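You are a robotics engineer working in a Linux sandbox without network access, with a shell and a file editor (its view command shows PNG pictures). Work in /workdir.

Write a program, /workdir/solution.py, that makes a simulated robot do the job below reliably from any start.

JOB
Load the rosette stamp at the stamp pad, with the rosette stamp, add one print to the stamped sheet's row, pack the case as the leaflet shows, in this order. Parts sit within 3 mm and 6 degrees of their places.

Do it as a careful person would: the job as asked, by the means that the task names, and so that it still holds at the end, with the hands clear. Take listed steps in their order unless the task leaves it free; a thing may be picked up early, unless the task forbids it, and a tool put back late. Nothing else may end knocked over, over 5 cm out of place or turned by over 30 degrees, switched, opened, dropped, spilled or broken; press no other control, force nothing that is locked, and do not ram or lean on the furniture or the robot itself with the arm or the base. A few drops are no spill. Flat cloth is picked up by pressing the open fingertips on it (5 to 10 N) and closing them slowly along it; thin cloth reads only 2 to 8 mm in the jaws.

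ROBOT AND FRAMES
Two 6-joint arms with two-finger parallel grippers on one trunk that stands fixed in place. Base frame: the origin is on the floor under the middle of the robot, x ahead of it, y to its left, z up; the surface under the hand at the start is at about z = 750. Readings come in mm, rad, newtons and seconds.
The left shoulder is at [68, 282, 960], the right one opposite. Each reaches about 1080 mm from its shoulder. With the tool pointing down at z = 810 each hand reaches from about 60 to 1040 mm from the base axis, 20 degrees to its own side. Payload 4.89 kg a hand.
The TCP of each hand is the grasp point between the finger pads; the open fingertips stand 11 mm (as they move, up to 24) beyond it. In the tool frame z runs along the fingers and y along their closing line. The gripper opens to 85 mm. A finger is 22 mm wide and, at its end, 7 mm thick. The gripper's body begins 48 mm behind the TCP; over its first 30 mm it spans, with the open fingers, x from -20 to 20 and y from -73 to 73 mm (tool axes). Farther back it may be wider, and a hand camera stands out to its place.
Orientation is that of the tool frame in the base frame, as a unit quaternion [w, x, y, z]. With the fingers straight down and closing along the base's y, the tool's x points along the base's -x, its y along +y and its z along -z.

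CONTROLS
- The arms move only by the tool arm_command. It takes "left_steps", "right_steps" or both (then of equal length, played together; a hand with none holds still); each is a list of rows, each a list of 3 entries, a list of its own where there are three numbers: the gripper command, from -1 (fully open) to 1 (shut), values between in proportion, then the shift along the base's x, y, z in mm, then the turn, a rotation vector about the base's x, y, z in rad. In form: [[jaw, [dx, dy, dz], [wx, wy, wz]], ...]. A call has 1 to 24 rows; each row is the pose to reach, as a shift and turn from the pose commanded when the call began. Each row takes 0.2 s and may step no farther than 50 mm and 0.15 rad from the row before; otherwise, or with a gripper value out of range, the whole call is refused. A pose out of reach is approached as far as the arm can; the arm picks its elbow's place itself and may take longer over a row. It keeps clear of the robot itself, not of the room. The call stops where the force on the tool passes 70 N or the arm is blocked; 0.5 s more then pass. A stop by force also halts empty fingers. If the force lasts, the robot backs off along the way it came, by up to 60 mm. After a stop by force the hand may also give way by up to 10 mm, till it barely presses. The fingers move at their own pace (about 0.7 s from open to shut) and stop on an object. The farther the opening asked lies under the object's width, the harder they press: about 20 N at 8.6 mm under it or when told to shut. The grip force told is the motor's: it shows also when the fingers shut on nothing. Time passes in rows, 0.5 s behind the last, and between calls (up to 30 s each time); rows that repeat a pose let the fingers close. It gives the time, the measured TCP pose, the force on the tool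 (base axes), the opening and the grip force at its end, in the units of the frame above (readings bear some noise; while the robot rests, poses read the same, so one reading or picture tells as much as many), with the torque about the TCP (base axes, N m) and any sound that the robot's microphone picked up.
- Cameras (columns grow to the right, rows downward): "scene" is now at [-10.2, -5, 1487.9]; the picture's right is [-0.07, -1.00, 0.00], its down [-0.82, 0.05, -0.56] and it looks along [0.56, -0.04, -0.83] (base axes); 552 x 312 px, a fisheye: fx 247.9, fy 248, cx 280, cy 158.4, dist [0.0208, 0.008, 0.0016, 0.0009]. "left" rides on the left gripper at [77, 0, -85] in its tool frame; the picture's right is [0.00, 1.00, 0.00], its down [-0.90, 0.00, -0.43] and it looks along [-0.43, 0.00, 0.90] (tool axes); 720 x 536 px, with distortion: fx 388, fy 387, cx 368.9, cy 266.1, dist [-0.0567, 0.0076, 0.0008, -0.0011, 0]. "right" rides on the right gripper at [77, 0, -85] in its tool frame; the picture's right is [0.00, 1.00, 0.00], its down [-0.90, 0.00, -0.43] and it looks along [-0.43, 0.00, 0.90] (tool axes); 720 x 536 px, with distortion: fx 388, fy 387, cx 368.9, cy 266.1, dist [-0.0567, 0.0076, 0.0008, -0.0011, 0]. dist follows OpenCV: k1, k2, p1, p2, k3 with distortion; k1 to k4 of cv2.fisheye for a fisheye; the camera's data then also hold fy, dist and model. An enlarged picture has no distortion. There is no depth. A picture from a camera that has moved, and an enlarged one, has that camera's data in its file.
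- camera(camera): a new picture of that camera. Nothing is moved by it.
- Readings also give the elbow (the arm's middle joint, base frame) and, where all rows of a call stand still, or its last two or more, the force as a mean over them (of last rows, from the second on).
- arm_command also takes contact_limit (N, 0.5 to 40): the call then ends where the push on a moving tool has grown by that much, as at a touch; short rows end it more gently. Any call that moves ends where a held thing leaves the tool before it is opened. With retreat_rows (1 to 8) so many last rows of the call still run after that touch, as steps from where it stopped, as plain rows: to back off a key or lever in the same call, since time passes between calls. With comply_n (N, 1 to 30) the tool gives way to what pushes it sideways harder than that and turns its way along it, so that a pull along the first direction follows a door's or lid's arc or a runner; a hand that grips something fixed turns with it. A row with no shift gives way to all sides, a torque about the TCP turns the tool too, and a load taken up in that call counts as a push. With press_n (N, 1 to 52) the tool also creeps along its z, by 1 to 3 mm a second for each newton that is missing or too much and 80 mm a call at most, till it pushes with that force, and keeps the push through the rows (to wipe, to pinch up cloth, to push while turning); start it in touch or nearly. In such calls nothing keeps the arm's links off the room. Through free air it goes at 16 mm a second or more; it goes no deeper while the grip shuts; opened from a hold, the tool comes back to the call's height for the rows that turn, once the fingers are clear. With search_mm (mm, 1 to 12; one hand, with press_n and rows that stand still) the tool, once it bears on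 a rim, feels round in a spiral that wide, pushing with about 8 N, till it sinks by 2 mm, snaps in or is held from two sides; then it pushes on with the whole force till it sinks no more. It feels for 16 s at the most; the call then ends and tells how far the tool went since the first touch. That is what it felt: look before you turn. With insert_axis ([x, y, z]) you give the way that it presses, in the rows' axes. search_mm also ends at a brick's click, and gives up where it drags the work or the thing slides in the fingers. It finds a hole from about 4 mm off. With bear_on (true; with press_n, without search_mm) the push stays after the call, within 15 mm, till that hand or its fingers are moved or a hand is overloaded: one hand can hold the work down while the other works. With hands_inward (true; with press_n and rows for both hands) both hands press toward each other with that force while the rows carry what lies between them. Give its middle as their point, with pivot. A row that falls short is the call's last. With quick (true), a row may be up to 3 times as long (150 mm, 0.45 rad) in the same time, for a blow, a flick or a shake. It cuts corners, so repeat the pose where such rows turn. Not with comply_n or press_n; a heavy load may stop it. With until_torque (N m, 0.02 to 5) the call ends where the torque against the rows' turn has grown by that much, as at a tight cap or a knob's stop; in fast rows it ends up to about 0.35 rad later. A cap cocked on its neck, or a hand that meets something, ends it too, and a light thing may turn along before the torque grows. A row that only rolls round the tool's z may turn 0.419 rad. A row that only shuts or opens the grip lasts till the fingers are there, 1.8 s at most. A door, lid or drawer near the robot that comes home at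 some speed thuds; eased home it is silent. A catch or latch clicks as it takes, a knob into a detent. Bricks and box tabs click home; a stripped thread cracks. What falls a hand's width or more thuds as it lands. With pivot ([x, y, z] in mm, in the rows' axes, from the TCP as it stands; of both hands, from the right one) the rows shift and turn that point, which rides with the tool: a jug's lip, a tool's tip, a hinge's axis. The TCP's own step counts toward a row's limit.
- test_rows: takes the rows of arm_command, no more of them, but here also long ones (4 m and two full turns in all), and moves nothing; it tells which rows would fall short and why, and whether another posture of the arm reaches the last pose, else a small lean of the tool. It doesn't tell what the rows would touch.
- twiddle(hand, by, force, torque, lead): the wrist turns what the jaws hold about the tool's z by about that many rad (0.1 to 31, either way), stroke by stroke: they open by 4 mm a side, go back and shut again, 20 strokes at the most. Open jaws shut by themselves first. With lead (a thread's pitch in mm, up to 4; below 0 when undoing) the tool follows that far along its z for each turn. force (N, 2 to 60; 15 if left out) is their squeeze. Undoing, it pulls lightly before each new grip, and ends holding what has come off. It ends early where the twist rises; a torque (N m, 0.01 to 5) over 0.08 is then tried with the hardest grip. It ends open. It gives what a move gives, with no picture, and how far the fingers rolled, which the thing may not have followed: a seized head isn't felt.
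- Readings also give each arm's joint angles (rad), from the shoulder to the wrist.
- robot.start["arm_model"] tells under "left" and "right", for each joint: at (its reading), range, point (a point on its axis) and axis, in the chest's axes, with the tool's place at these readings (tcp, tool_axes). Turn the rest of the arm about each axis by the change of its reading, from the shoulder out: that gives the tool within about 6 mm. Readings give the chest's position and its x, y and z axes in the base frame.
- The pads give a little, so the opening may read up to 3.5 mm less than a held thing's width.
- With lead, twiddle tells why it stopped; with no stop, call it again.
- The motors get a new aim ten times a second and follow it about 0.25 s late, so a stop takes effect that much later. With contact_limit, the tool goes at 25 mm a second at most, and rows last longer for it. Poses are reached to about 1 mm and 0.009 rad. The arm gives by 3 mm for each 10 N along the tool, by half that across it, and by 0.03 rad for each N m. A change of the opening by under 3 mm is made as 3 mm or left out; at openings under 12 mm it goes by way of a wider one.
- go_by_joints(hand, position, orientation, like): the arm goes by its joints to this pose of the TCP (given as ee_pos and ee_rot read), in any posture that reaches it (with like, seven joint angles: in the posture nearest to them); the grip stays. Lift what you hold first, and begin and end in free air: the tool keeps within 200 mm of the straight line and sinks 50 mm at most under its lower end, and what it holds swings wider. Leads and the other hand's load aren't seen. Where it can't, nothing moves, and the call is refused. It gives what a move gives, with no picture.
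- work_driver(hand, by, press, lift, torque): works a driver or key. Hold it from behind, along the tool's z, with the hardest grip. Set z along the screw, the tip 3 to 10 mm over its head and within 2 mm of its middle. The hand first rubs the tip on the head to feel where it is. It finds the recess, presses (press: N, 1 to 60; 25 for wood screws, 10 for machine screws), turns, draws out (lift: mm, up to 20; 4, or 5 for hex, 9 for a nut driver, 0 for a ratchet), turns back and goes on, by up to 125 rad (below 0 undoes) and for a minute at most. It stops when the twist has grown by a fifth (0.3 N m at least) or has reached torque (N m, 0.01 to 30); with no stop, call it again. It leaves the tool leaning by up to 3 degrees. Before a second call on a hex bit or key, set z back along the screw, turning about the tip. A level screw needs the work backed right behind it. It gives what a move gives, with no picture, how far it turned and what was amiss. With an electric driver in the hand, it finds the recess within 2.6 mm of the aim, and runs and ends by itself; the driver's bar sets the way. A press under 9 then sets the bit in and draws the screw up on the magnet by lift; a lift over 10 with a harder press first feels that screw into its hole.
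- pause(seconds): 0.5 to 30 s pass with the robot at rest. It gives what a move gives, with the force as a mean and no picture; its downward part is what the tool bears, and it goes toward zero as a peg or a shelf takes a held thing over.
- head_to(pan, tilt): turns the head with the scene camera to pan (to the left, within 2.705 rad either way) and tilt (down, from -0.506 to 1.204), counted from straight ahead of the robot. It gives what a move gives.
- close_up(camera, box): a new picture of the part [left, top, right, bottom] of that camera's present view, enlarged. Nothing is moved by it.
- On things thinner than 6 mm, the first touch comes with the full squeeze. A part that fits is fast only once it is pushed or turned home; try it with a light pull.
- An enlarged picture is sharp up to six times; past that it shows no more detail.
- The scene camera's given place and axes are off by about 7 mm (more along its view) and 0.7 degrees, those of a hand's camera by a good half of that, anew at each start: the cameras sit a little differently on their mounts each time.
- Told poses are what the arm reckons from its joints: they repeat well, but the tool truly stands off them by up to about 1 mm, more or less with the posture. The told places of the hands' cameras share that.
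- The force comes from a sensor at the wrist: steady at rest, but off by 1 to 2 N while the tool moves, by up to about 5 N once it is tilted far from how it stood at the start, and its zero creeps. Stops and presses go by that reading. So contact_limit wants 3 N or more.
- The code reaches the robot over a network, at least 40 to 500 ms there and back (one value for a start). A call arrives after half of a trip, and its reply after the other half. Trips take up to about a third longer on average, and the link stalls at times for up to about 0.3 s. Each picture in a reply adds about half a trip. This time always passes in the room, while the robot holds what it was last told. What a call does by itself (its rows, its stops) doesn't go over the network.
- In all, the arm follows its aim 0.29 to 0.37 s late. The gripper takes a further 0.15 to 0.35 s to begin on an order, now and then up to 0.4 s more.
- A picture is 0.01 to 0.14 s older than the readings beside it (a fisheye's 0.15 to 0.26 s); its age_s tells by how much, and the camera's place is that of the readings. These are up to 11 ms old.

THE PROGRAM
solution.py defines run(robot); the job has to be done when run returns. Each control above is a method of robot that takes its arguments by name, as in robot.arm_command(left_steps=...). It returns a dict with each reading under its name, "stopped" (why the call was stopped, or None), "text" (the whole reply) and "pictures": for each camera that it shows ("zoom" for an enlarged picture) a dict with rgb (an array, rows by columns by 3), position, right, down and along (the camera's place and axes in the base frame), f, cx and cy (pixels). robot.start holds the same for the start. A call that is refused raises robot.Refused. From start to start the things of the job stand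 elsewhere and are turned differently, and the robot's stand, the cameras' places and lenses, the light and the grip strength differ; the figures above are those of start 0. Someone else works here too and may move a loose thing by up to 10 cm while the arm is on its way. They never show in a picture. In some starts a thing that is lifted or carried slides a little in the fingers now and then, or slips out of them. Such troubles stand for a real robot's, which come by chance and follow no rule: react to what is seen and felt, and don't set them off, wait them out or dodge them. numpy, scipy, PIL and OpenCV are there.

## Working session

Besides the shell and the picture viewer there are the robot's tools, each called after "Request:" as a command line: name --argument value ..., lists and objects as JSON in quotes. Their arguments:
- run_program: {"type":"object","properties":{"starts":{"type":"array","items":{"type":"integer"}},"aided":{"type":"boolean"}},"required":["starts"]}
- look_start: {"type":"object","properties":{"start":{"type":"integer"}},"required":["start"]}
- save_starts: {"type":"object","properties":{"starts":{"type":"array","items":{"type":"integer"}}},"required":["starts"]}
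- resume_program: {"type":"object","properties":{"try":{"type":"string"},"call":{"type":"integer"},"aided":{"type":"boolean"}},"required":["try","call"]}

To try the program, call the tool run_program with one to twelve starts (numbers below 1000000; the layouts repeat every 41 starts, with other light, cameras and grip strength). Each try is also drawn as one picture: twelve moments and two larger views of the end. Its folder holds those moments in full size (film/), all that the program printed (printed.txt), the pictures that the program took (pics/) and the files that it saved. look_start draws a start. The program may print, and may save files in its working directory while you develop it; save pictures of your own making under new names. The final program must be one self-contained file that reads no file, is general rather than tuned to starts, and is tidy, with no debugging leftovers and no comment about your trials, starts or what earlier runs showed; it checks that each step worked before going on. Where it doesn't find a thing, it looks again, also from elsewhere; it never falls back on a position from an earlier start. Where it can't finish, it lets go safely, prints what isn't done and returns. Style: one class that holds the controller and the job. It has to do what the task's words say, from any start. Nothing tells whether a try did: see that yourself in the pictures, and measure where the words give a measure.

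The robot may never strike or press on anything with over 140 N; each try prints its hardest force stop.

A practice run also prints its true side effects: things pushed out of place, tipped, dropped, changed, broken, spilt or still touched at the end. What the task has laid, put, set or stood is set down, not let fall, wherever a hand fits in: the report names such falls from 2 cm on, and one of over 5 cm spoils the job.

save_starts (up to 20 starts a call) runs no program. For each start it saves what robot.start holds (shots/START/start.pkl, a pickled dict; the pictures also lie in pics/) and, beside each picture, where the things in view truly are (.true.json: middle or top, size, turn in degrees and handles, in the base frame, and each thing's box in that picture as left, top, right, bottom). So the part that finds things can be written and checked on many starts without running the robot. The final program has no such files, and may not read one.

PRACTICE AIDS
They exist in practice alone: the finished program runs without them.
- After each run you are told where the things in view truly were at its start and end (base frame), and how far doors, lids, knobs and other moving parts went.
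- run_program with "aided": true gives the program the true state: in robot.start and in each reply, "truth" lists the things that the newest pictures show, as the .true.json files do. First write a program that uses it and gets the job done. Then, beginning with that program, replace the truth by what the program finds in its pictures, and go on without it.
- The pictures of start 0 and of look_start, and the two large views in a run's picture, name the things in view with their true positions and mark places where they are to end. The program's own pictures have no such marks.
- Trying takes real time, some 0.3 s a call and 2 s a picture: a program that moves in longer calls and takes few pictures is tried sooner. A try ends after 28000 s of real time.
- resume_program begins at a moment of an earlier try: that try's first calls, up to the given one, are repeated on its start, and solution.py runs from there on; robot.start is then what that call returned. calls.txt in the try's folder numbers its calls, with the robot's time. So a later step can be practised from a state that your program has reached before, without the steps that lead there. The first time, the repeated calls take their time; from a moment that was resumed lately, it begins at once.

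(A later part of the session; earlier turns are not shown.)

Request:
run_program --starts '[0]' --aided true

```text
start 0: the program ran to its end; ended at 5 s after 8 calls; force stops 0; side effects: none; picture: runs/005_start0/film.png
truly, at the start (base frame, mm): rosette stamp middle [869.0, 141.0, 763.0], turned -109.0 degrees; stamp pad middle [818.0, 233.0, 757.0], turned -59.0 degrees; stamped sheet middle [772.0, 9.0, 750.0], its own corners [[624.0, 115.0, 750.0], [623.0, -95.0, 750.0], [920.0, -96.0, 750.0], [921.0, 114.0, 750.0]], 100% lying open; stamp case middle [561.0, -235.0, 756.0], turned -85.0 degrees; stamp pad lid middle [817.0, 233.0, 758.0], turned -59.0 degrees; star stamp middle [627.0, 168.0, 763.0], turned -60.0 degrees; heart stamp middle [880.0, -197.0, 767.0], turned -70.0 degrees; sun stamp middle [870.0, -243.0, 767.0], turned -106.0 degrees; moon stamp middle [867.0, -284.0, 767.0], turned -77.0 degrees; flower stamp middle [838.0, -193.0, 767.0], turned -70.0 degrees; arrow stamp middle [822.0, -278.0, 767.0], turned -87.0 degrees; clear hood middle [706.0, -248.0, 778.0], turned -82.0 degrees; invoice middle [705.0, -475.0, 750.0], its own corners [[596.0, -407.0, 750.0], [604.0, -555.0, 750.0], [814.0, -544.0, 750.0], [806.0, -396.0, 750.0]], 100% lying open; drop stamp middle [817.0, -321.0, 767.0], turned -121.0 degrees; tick stamp middle [860.0, -330.0, 767.0], turned -100.0 degrees; leaf stamp middle [826.0, -239.0, 767.0], turned -73.0 degrees
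truly, at the end (base frame, mm): rosette stamp middle [869.0, 141.0, 763.0], turned -109.0 degrees; stamp pad middle [818.0, 233.0, 757.0], turned -59.0 degrees; stamped sheet middle [772.0, 9.0, 750.0], its own corners [[624.0, 115.0, 750.0], [623.0, -95.0, 750.0], [920.0, -96.0, 750.0], [921.0, 114.0, 750.0]], 100% lying open; stamp case middle [561.0, -235.0, 756.0], turned -85.0 degrees; stamp pad lid middle [817.0, 233.0, 758.0], turned -59.0 degrees; heart stamp middle [880.0, -197.0, 767.0], turned -70.0 degrees; sun stamp middle [870.0, -243.0, 767.0], turned -106.0 degrees; moon stamp middle [867.0, -284.0, 767.0], turned -77.0 degrees; flower stamp middle [838.0, -193.0, 767.0], turned -70.0 degrees; arrow stamp middle [822.0, -278.0, 767.0], turned -87.0 degrees; clear hood middle [706.0, -248.0, 778.0], turned -82.0 degrees; leaf stamp middle [826.0, -239.0, 767.0], turned -73.0 degrees; leaflet middle [1084.0, -63.0, 883.0], turned -90.0 degrees; picture stamp tray middle [848.0, -260.0, 756.0], turned -99.0 degrees; invoice middle [705.0, -475.0, 750.0], its own corners [[596.0, -407.0, 750.0], [604.0, -555.0, 750.0], [814.0, -544.0, 750.0], [806.0, -396.0, 750.0]], 100% lying open; drop stamp middle [817.0, -321.0, 767.0], turned -121.0 degrees
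ay([-0.0661, -0.9978,  0.    ]), 'down': array([-0.8251,  0.0546, -0.5624]), 'along': array([ 0.5612, -0.0371, -0.8269]), 'f': 2059.2, 'cx': 76.9, 'cy': 1146.5, 'age_s': 0.223}
time: 3.5
left_ee_pos: [800.2, 19.7, 1000.2]
left_ee_rot: [0.294, -0.001, 0.956, 0.001]
left_ft_force: [0.3, 1.2, -0.2]
left_moment: [-0.15, 0.0, 0.01]
left_opening: 85.0
left_gripper_force: 0.1
left_joint angles: [0.4, 0.67, 0.0, 1.283, 2.512, 1.794, 0.339]
left_elbow: [300.0, 310.9, 1293.0]
right_ee_pos: [626.0, -372.1, 1053.4]
right_ee_rot: [0.001, 0.0, 1.0, -0.002]
right_ft_force: [-0.3, -0.2, -0.2]
right_moment: [0.02, -0.04, 0.01]
right_opening: 85.0
right_gripper_force: 0.1
right_joint angles: [-0.152, 0.162, 0.0, 1.625, 1.789, 1.573, -0.152]
right_elbow: [128.9, -424.1, 1378.9]
chest position: [0.0, -0.1, 960.1]
chest axes: [[1.0, -0.0002, 0.0], [0.0002, 1.0, 0.0], [0.0, 0.0, 1.0]]
head pan, tilt: [-0.066, 0.974]
b left (536, 720, 3) {'position': array([ 690.2,   19.4, 1026.6]), 'right': array([-0.0036,  1.    ,  0.0015]), 'down': array([5.037e-01, 5.000e-04, 8.638e-01]), 'along': array([ 0.8638,  0.0038, -0.5037]), 'f': 388.0, 'cx': 368.9, 'cy': 266.1, 'fy': 387.0, 'dist': array([-0.0567,  0.0076,  0.0008, -0.0011,  0.    ]), 'model': 'radial', 'age_s': 0.033}
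taken
time: 5.2
left_ee_pos: [799.8, 20.0, 880.4]
left_ee_rot: [0.296, -0.001, 0.955, 0.0]
left_ft_force: [0.3, 0.4, 0.0]
left_moment: [-0.04, 0.02, 0.08]
left_opening: 85.0
left_gripper_force: 0.1
left_joint angles: [0.4, 0.808, 0.0, 1.379, 2.749, 1.794, 0.339]
left_elbow: [340.1, 294.0, 1254.0]
right_ee_pos: [625.8, -372.3, 1053.5]
right_ee_rot: [0.001, 0.0, 1.0, -0.002]
right_ft_force: [-0.1, -0.2, 0.1]
right_moment: [0.02, -0.01, 0.02]
right_opening: 85.0
right_gripper_force: 0.1
right_joint angles: [-0.154, 0.162, 0.0, 1.625, 1.789, 1.573, -0.152]
right_elbow: [128.9, -424.1, 1378.9]
left joints allow a turn about the tool's z of: [3.316, -2.618]
chest position: [-0.1, -0.1, 960.1]
chest axes: [[1.0, 0.0, 0.0001], [0.0, 1.0, 0.0], [-0.0001, 0.0, 1.0]]
head pan, tilt: [-0.066, 0.974]
dict_keys(['stopped', 'text', 'time', 'left_ee_pos', 'left_ee_rot', 'left_ft_force', 'left_moment', 'left_opening', 'left_gripper_force', 'left_joint angles', 'left_elbow', 'right_ee_pos', 'right_ee_rot', 'right_ft_force', 'right_moment', 'right_opening', 'right_gripper_force', 'right_joint angles', 'right_elbow', "left joints allow a turn about the tool's z of", 'chest position', 'chest axes', 'head pan, tilt', 'truth', 'pictures'])
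```

```bash
cd /workdir; ls -R runs/005_start0; cat runs/005_start0/calls.txt; head -30 runs/005_start0/printed.txt
```

```text
runs/005_start0:
calls.txt
film
film.png
pics
printed.txt
solution.py

runs/005_start0/film:
00_0s.png
01_0s.png
02_0s.png
03_5s.png
04_5s.png
05_5s.png
06_5s.png
07_5s.png
08_5s.png
09_5s.png
10_5s.png
11_5s.png

runs/005_start0/pics:
000_left.json
000_left.png
000_right.json
000_right.png
000_scene.json
000_scene.png
001_zoom.json
001_zoom.png
002_zoom.json
002_zoom.png
003_zoom.json
003_zoom.png
004_zoom.json
004_zoom.png
005_zoom.json
005_zoom.png
007_left.json
007_left.png
1 0.1 s close_up
2 0.4 s close_up
3 0.7 s close_up
4 1.0 s close_up
5 1.3 s close_up
6 3.5 s go_by_joints
7 3.7 s camera
8 5.2 s arm_command
a zoom (552, 552, 3) {'position': array([ -10.2,   -5. , 1487.9]), 'right': array([-0.066 , -0.9978,  0.    ]), 'down': array([-0.825 ,  0.0546, -0.5624]), 'along': array([ 0.5612, -0.0371, -0.8269]), 'f': 1162.3, 'cx': 281.4, 'cy': 880.7, 'age_s': 0.207}
4.69 times; it has an f, cx and cy of its own
a zoom (552, 552, 3) {'position': array([ -10.2,   -5. , 1487.9]), 'right': array([-0.066 , -0.9978,  0.    ]), 'down': array([-0.8251,  0.0546, -0.5624]), 'along': array([ 0.5612, -0.0371, -0.8269]), 'f': 2059.2, 'cx': 504.4, 'cy': 1500.6, 'age_s': 0.231}
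a zoom (552, 552, 3) {'position': array([ -10.2,   -5. , 1487.9]), 'right': array([-0.066 , -0.9978,  0.    ]), 'down': array([-0.8251,  0.0546, -0.5624]), 'along': array([ 0.5612, -0.0371, -0.8269]), 'f': 2059.2, 'cx': 66.5, 'cy': 1499.6, 'age_s': 0.208}
a zoom (552, 552, 3) {'position': array([ -10.2,   -5. , 1487.9]), 'right': array([-0.0661, -0.9978,  0.    ]), 'down': array([-0.8251,  0.0546, -0.5624]), 'along': array([ 0.5612, -0.0371, -0.8269]), 'f': 2059.2, 'cx': 493.0, 'cy': 1147.0, 'age_s': 0.199}
a zoom (552, 552, 3) {'position': array([ -10.2,   -5. , 1487.9]), 'right': array([-0.0661, -0.9978,  0.    ]), 'down': array([-0.8251,  0.0546, -0.5624]), 'along': array([ 0.5612, -0.0371, -0.8269]), 'f': 2059.2, 'cx': 76.9, 'cy': 1146.5, 'age_s': 0.223}
time: 3.5
left_ee_pos: [800.2, 19.7, 1000.2]
left_ee_rot: [0.294, -0.001, 0.956, 0.001]
left_ft_force: [0.3, 1.2, -0.2]
left_moment: [-0.15, 0.0, 0.01]
left_opening: 85.0
left_gripper_force: 0.1
left_joint angles: [0.4, 0.67, 0.0, 1.283, 2.512, 1.794, 0.339]
left_elbow: [300.0, 310.9, 1293.0]
right_ee_pos: [626.0, -372.1, 1053.4]
right_ee_rot: [0.001, 0.0, 1.0, -0.002]
right_ft_force: [-0.3, -0.2, -0.2]
right_moment: [0.02, -0.04, 0.01]
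right_opening: 85.0
right_gripper_force: 0.1
right_joint angles: [-0.152, 0.162, 0.0, 1.625, 1.789, 1.573, -0.152]
right_elbow: [128.9, -424.1, 1378.9]
chest position: [0.0, -0.1, 960.1]
chest axes: [[1.0, -0.0002, 0.0], [0.0002, 1.0, 0.0], [0.0, 0.0, 1.0]]
head pan, tilt: [-0.066, 0.974]
b left (536, 720, 3) {'position': array([ 690.2,   19.4, 1026.6]), 'right': array([-0.0036,  1.    ,  0.0015]), 'down': array([5.037e-01, 5.000e-04, 8.638e-01]), 'along': array([ 0.8638,  0.0038, -0.5037]), 'f': 388.0, 'cx': 368.9, 'cy': 266.1, 'fy': 387.0, 'dist': array([-0.0567,  0.0076,  0.0008, -0.0011,  0.    ]), 'model': 'radial', 'age_s': 0.033}
taken
time: 5.2
left_ee_pos: [799.8, 20.0, 880.4]
```

View /workdir/runs/005_start0/film.png

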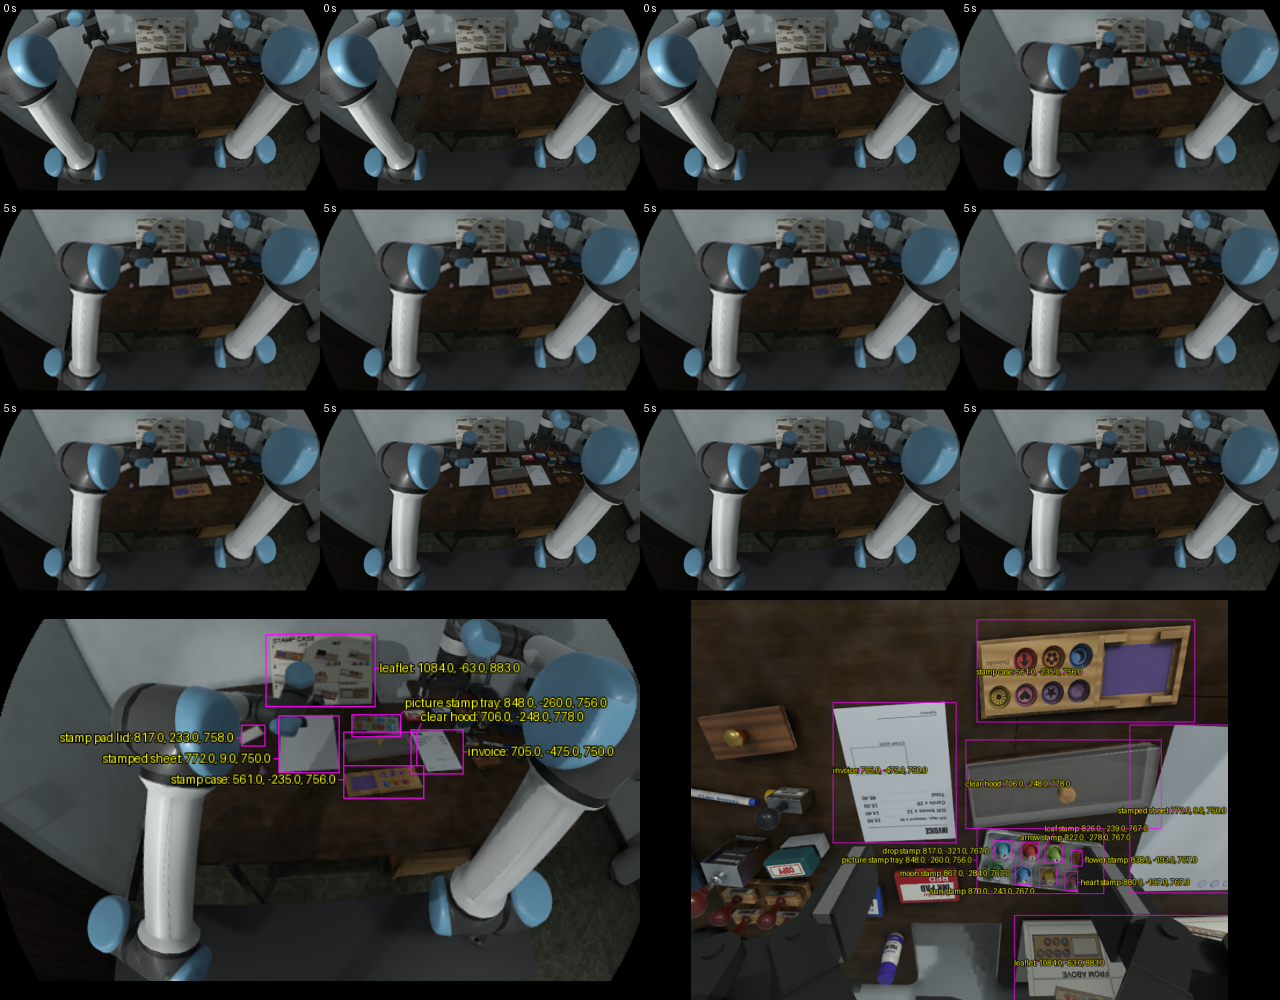

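View /workdir/runs/005_start0/pics/001_zoom.png

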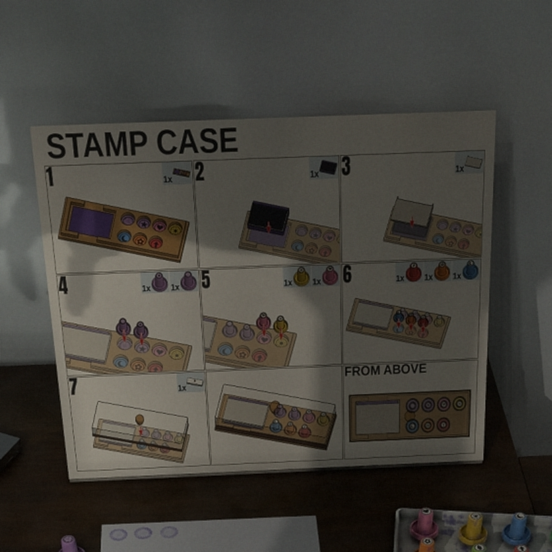

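View /workdir/runs/005_start0/pics/007_left.png

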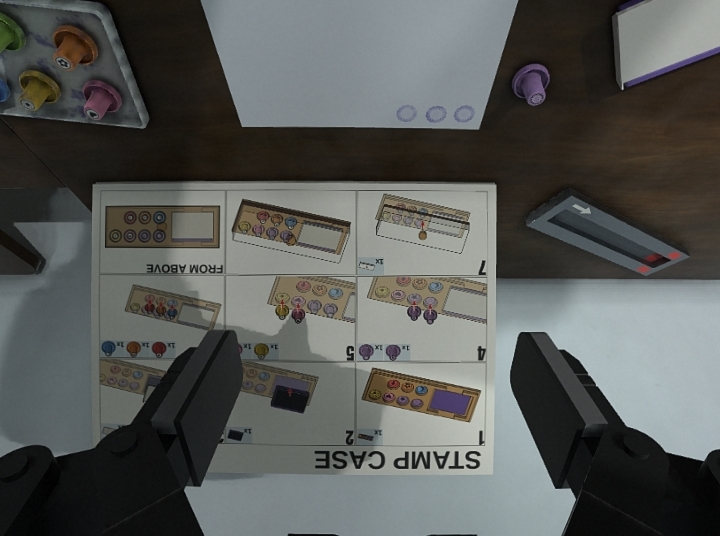

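```bash
cd /workdir; cat > solution.py <<'E'
import numpy as np
from scipy.spatial.transform import Rotation as Ro
from PIL import Image
def run(robot):
    def go(hand,p,tilt=0,yaw=0):
        R=Ro.from_rotvec([0,0,yaw])*Ro.from_rotvec([0,tilt,0])*Ro.from_quat([0,1,0,0])
        q=R.as_quat()
        return robot.go_by_joints(hand=hand,position=p,orientation=[q[3],q[0],q[1],q[2]])
    def proj(c,P):
        d=np.array(P)-c['position']
        return c['cx']+c['f']*(d@c['right'])/(d@c['along']), c['cy']+c['f']*(d@c['down'])/(d@c['along'])
    def zoom(hand,c,P,w):
        u,v=proj(c,P); h=w*536/720
        return robot.close_up(camera=hand,box=[int(u-w/2),int(v-h/2),int(u+w/2),int(v+h/2)])
    go('left',[830,-60,1020],-0.95)
    c=robot.camera(camera='left')['pictures']['left']
    for z,x in ((955,1105),(875,1083),(795,1060)):
        for y in (60,-63,-186):
            zoom('left',c,[x,y,z],160)
    go('left',[700,300,1000],0)
    go('left',[830,200,880],0.2)
    c=robot.camera(camera='left')['pictures']['left']
    zoom('left',c,[869,141,765],120)
    zoom('left',c,[818,233,760],260)
    go('left',[760,233,830],-0.3)
    c=robot.camera(camera='left')['pictures']['left']
    zoom('left',c,[818,233,760],300)
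    zoom('left',c,[869,141,765],120)
    go('right',[600,-235,900],0.3)
    c=robot.camera(camera='right')['pictures']['right']
    zoom('right',c,[561,-180,760],260)
    zoom('right',c,[561,-280,760],260)
    go('right',[720,-248,920],0.0)
    c=robot.camera(camera='right')['pictures']['right']
    go('right',[860,-260,900],0.2)
    c=robot.camera(camera='right')['pictures']['right']
    zoom('right',c,[848,-260,770],350)
E
```

```text
(no output)
```

Request:
run_program --starts '[0]' --aided true

```text
start 0: the program ran to its end; ended at 22 s after 29 calls; force stops 0; side effects: none; picture: runs/006_start0/film.png
truly, at the start (base frame, mm): rosette stamp middle [869.0, 141.0, 763.0], turned -109.0 degrees; stamp pad middle [818.0, 233.0, 757.0], turned -59.0 degrees; stamped sheet middle [772.0, 9.0, 750.0], its own corners [[624.0, 115.0, 750.0], [623.0, -95.0, 750.0], [920.0, -96.0, 750.0], [921.0, 114.0, 750.0]], 100% lying open; stamp case middle [561.0, -235.0, 756.0], turned -85.0 degrees; stamp pad lid middle [817.0, 233.0, 758.0], turned -59.0 degrees; star stamp middle [627.0, 168.0, 763.0], turned -60.0 degrees; heart stamp middle [880.0, -197.0, 767.0], turned -70.0 degrees; sun stamp middle [870.0, -243.0, 767.0], turned -106.0 degrees; moon stamp middle [867.0, -284.0, 767.0], turned -77.0 degrees; flower stamp middle [838.0, -193.0, 767.0], turned -70.0 degrees; arrow stamp middle [822.0, -278.0, 767.0], turned -87.0 degrees; clear hood middle [706.0, -248.0, 778.0], turned -82.0 degrees; invoice middle [705.0, -475.0, 750.0], its own corners [[596.0, -407.0, 750.0], [604.0, -555.0, 750.0], [814.0, -544.0, 750.0], [806.0, -396.0, 750.0]], 100% lying open; drop stamp middle [817.0, -321.0, 767.0], turned -121.0 degrees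; tick stamp middle [860.0, -330.0, 767.0], turned -100.0 degrees; leaf stamp middle [826.0, -239.0, 767.0], turned -73.0 degrees
truly, at the end (base frame, mm): rosette stamp middle [869.0, 141.0, 763.0], turned -109.0 degrees; stamp pad middle [818.0, 233.0, 757.0], turned -59.0 degrees; stamped sheet middle [772.0, 9.0, 750.0], its own corners [[624.0, 115.0, 750.0], [623.0, -95.0, 750.0], [920.0, -96.0, 750.0], [921.0, 114.0, 750.0]], 100% lying open; stamp case middle [561.0, -235.0, 756.0], turned -85.0 degrees; stamp pad lid middle [817.0, 233.0, 758.0], turned -59.0 degrees; heart stamp middle [880.0, -197.0, 767.0], turned -70.0 degrees; sun stamp middle [870.0, -243.0, 767.0], turned -106.0 degrees; moon stamp middle [867.0, -284.0, 767.0], turned -77.0 degrees; flower stamp middle [838.0, -193.0, 767.0], turned -70.0 degrees; arrow stamp middle [822.0, -278.0, 767.0], turned -87.0 degrees; clear hood middle [706.0, -248.0, 778.0], turned -82.0 degrees; leaf stamp middle [826.0, -239.0, 767.0], turned -73.0 degrees; picture stamp tray middle [848.0, -260.0, 756.0], turned -99.0 degrees; tick stamp middle [860.0, -330.0, 767.0], turned -100.0 degrees; drop stamp middle [817.0, -321.0, 767.0], turned -121.0 degrees; red ink pad lid middle [894.0, -445.0, 764.0], turned to -0.0 degrees (shut 0.0, open 125.0)
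truly, parts that move: red ink pad lid turns from 0 (shut) to 125 (open) degrees: -0 at the start, -0 to -0 on the way, -0 at the end; phrase stamp wheel turns from 0 (shut) to 270 (open) degrees: 0 at the start, 0 to 0 on the way, 0 at the end; pre-inked stamp top slides from 0 (shut) to 8 (open) mm: -0 at the start, -0 to -0 on the way, -0 at the end; blue ink pad lid turns from 0 (shut) to 125 (open) degrees: -0 at the start, -0 to -0 on the way, -0 at the end
```

```bash
cd /workdir; ls runs/006_start0/pics/*.png; cat > tools/mont.py <<'E'
import sys,numpy as np
from PIL import Image, ImageDraw
# mont.py out cols width [-r] files
a=sys.argv[1:]; out=a[0]; cols=int(a[1]); w=int(a[2]); a=a[3:]
rot='-r' in a; br='-b' in a; fs=[x for x in a if x not in('-r','-b')]
ims=[Image.open(f).convert('RGB') for f in fs]
if rot: ims=[i.rotate(180) for i in ims]
if br: ims=[Image.fromarray((255*np.clip(np.array(i)/np.percentile(np.array(i),99.5),0,1)**0.8).astype('uint8')) for i in ims]
ims=[i.resize((w,int(i.height*w/i.width)),Image.LANCZOS) for i in ims]
h=max(i.height for i in ims); rows=-(-len(ims)//cols)
M=Image.new('RGB',(cols*w,rows*h))
for k,i in enumerate(ims):
    ImageDraw.Draw(i).text((3,3),'/'.join(fs[k].split('/')[-3::2]),fill=(255,255,0))
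    M.paste(i,((k%cols)*w,(k//cols)*h))
M.save(out)
E
cd runs/006_start0/pics; python3 /workdir/tools/mont.py /workdir/pics/a.png 3 600 -r -b 00[3-9]_zoom.png 01[01]_zoom.png
```

```text
runs/006_start0/pics/000_left.png
runs/006_start0/pics/000_right.png
runs/006_start0/pics/000_scene.png
runs/006_start0/pics/002_left.png
runs/006_start0/pics/003_zoom.png
runs/006_start0/pics/004_zoom.png
runs/006_start0/pics/005_zoom.png
runs/006_start0/pics/006_zoom.png
runs/006_start0/pics/007_zoom.png
runs/006_start0/pics/008_zoom.png
runs/006_start0/pics/009_zoom.png
runs/006_start0/pics/010_zoom.png
runs/006_start0/pics/012_zoom.png
runs/006_start0/pics/016_left.png
runs/006_start0/pics/017_zoom.png
runs/006_start0/pics/018_zoom.png
runs/006_start0/pics/020_left.png
runs/006_start0/pics/021_zoom.png
runs/006_start0/pics/022_zoom.png
runs/006_start0/pics/025_right.png
runs/006_start0/pics/026_zoom.png
runs/006_start0/pics/027_zoom.png
runs/006_start0/pics/029_right.png
runs/006_start0/pics/031_right.png
runs/006_start0/pics/032_zoom.png
```

View /workdir/pics/a.png

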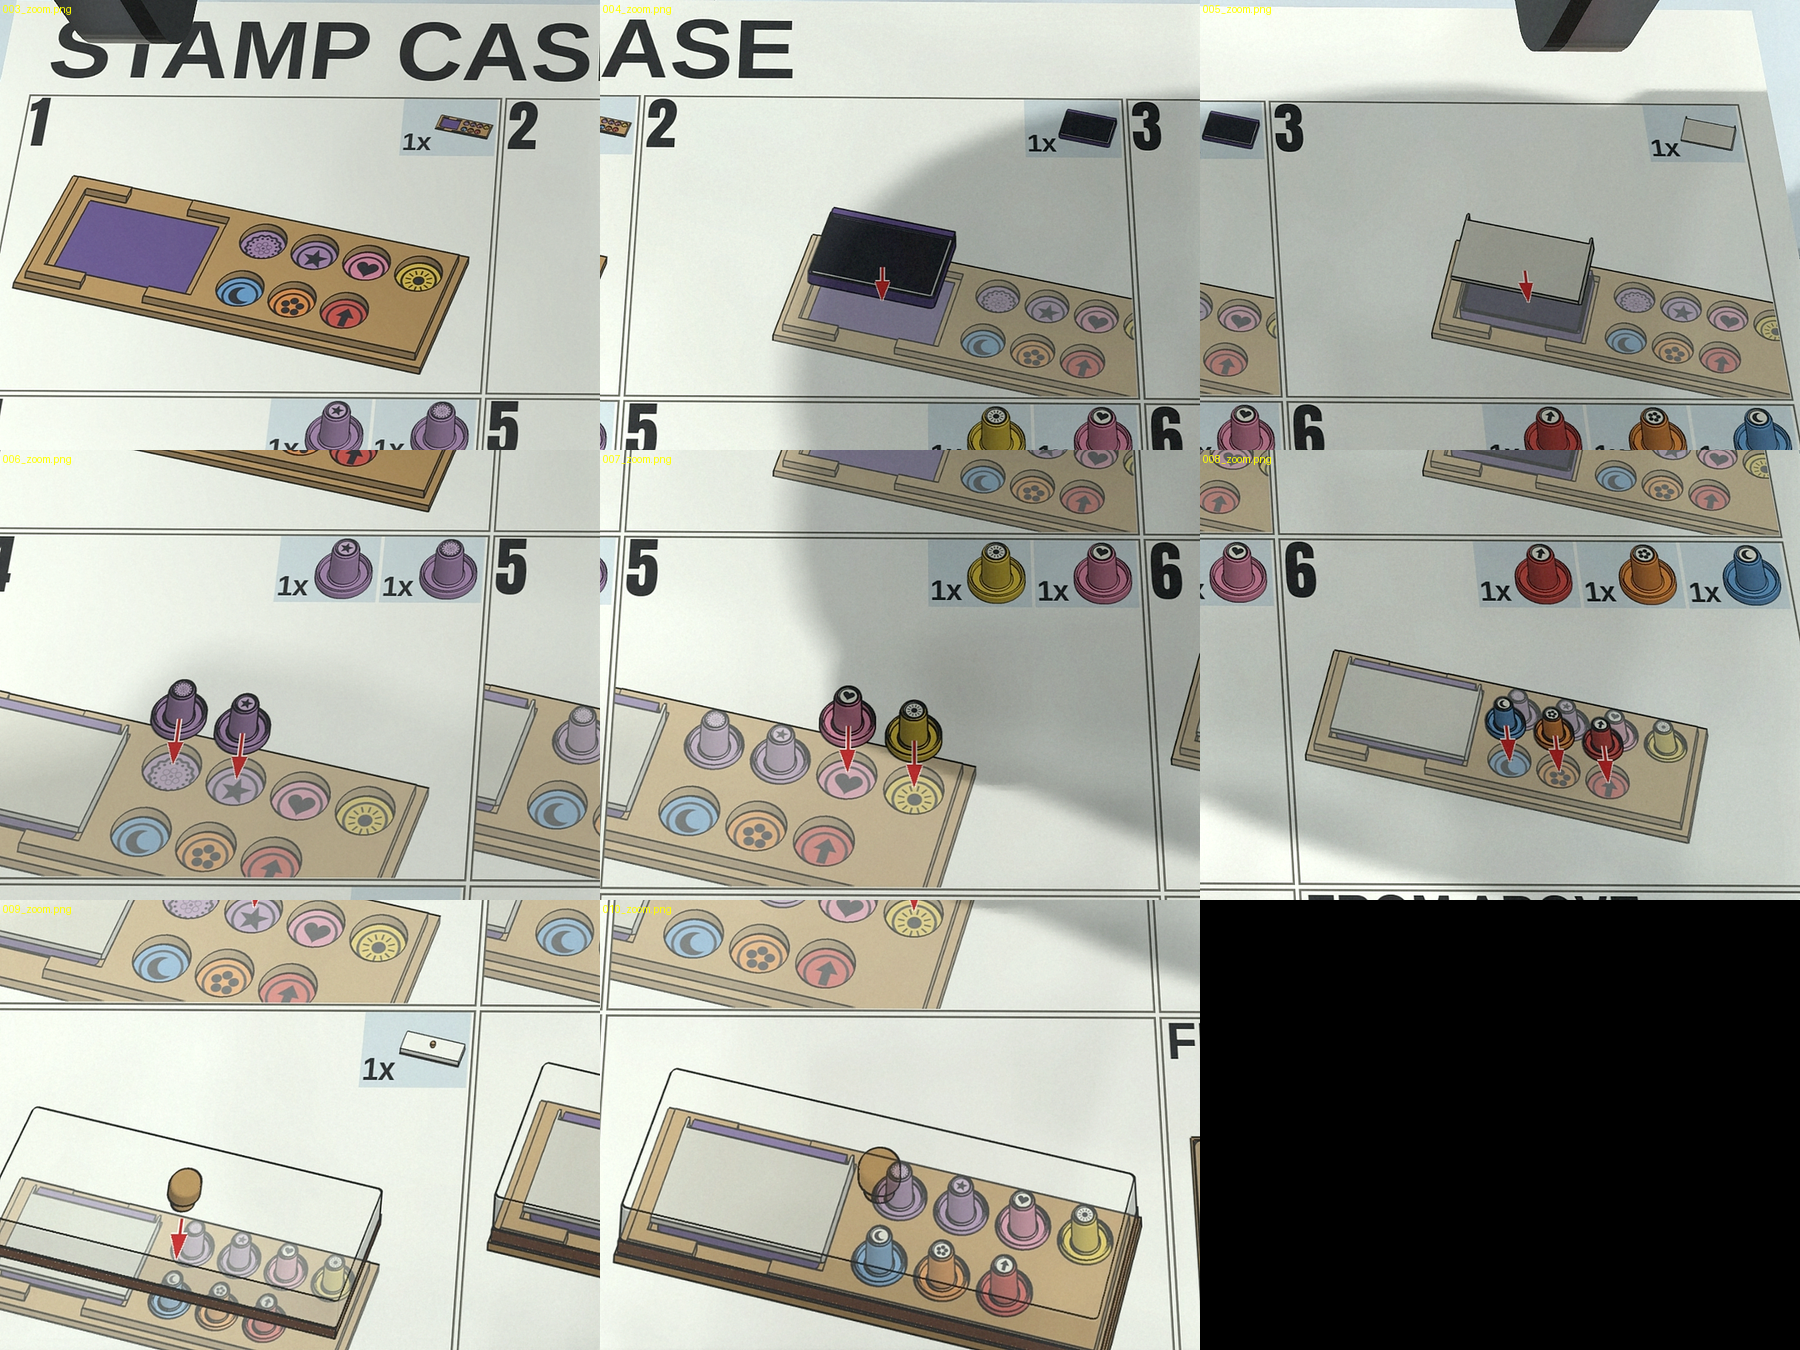

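```bash
cd /workdir/runs/006_start0/pics; python3 /workdir/tools/mont.py /workdir/pics/a.png 2 900 -r -b 012_zoom.png 017_zoom.png 018_zoom.png 020_left.png 021_zoom.png 022_zoom.png;  python3 /workdir/tools/mont.py /workdir/pics/b.png 2 900 -r -b 025_right.png 026_zoom.png 027_zoom.png 029_right.png 031_right.png 032_zoom.png; cat ../calls.txt | head -40
```

```text
1 2.4 s go_by_joints
2 2.6 s camera
3 2.9 s close_up
4 3.2 s close_up
5 3.6 s close_up
6 3.9 s close_up
7 4.2 s close_up
8 4.5 s close_up
9 4.8 s close_up
10 5.1 s close_up
11 5.4 s close_up
12 7.7 s go_by_joints
13 10.3 s go_by_joints
14 10.5 s camera
15 10.8 s close_up
16 11.1 s close_up
17 14.2 s go_by_joints
18 14.5 s camera
19 14.8 s close_up
20 15.1 s close_up
21 16.5 s go_by_joints
22 16.7 s camera
23 17.0 s close_up
24 17.3 s close_up
25 18.9 s go_by_joints
26 19.1 s camera
27 21.1 s go_by_joints
28 21.3 s camera
29 21.6 s close_up
```

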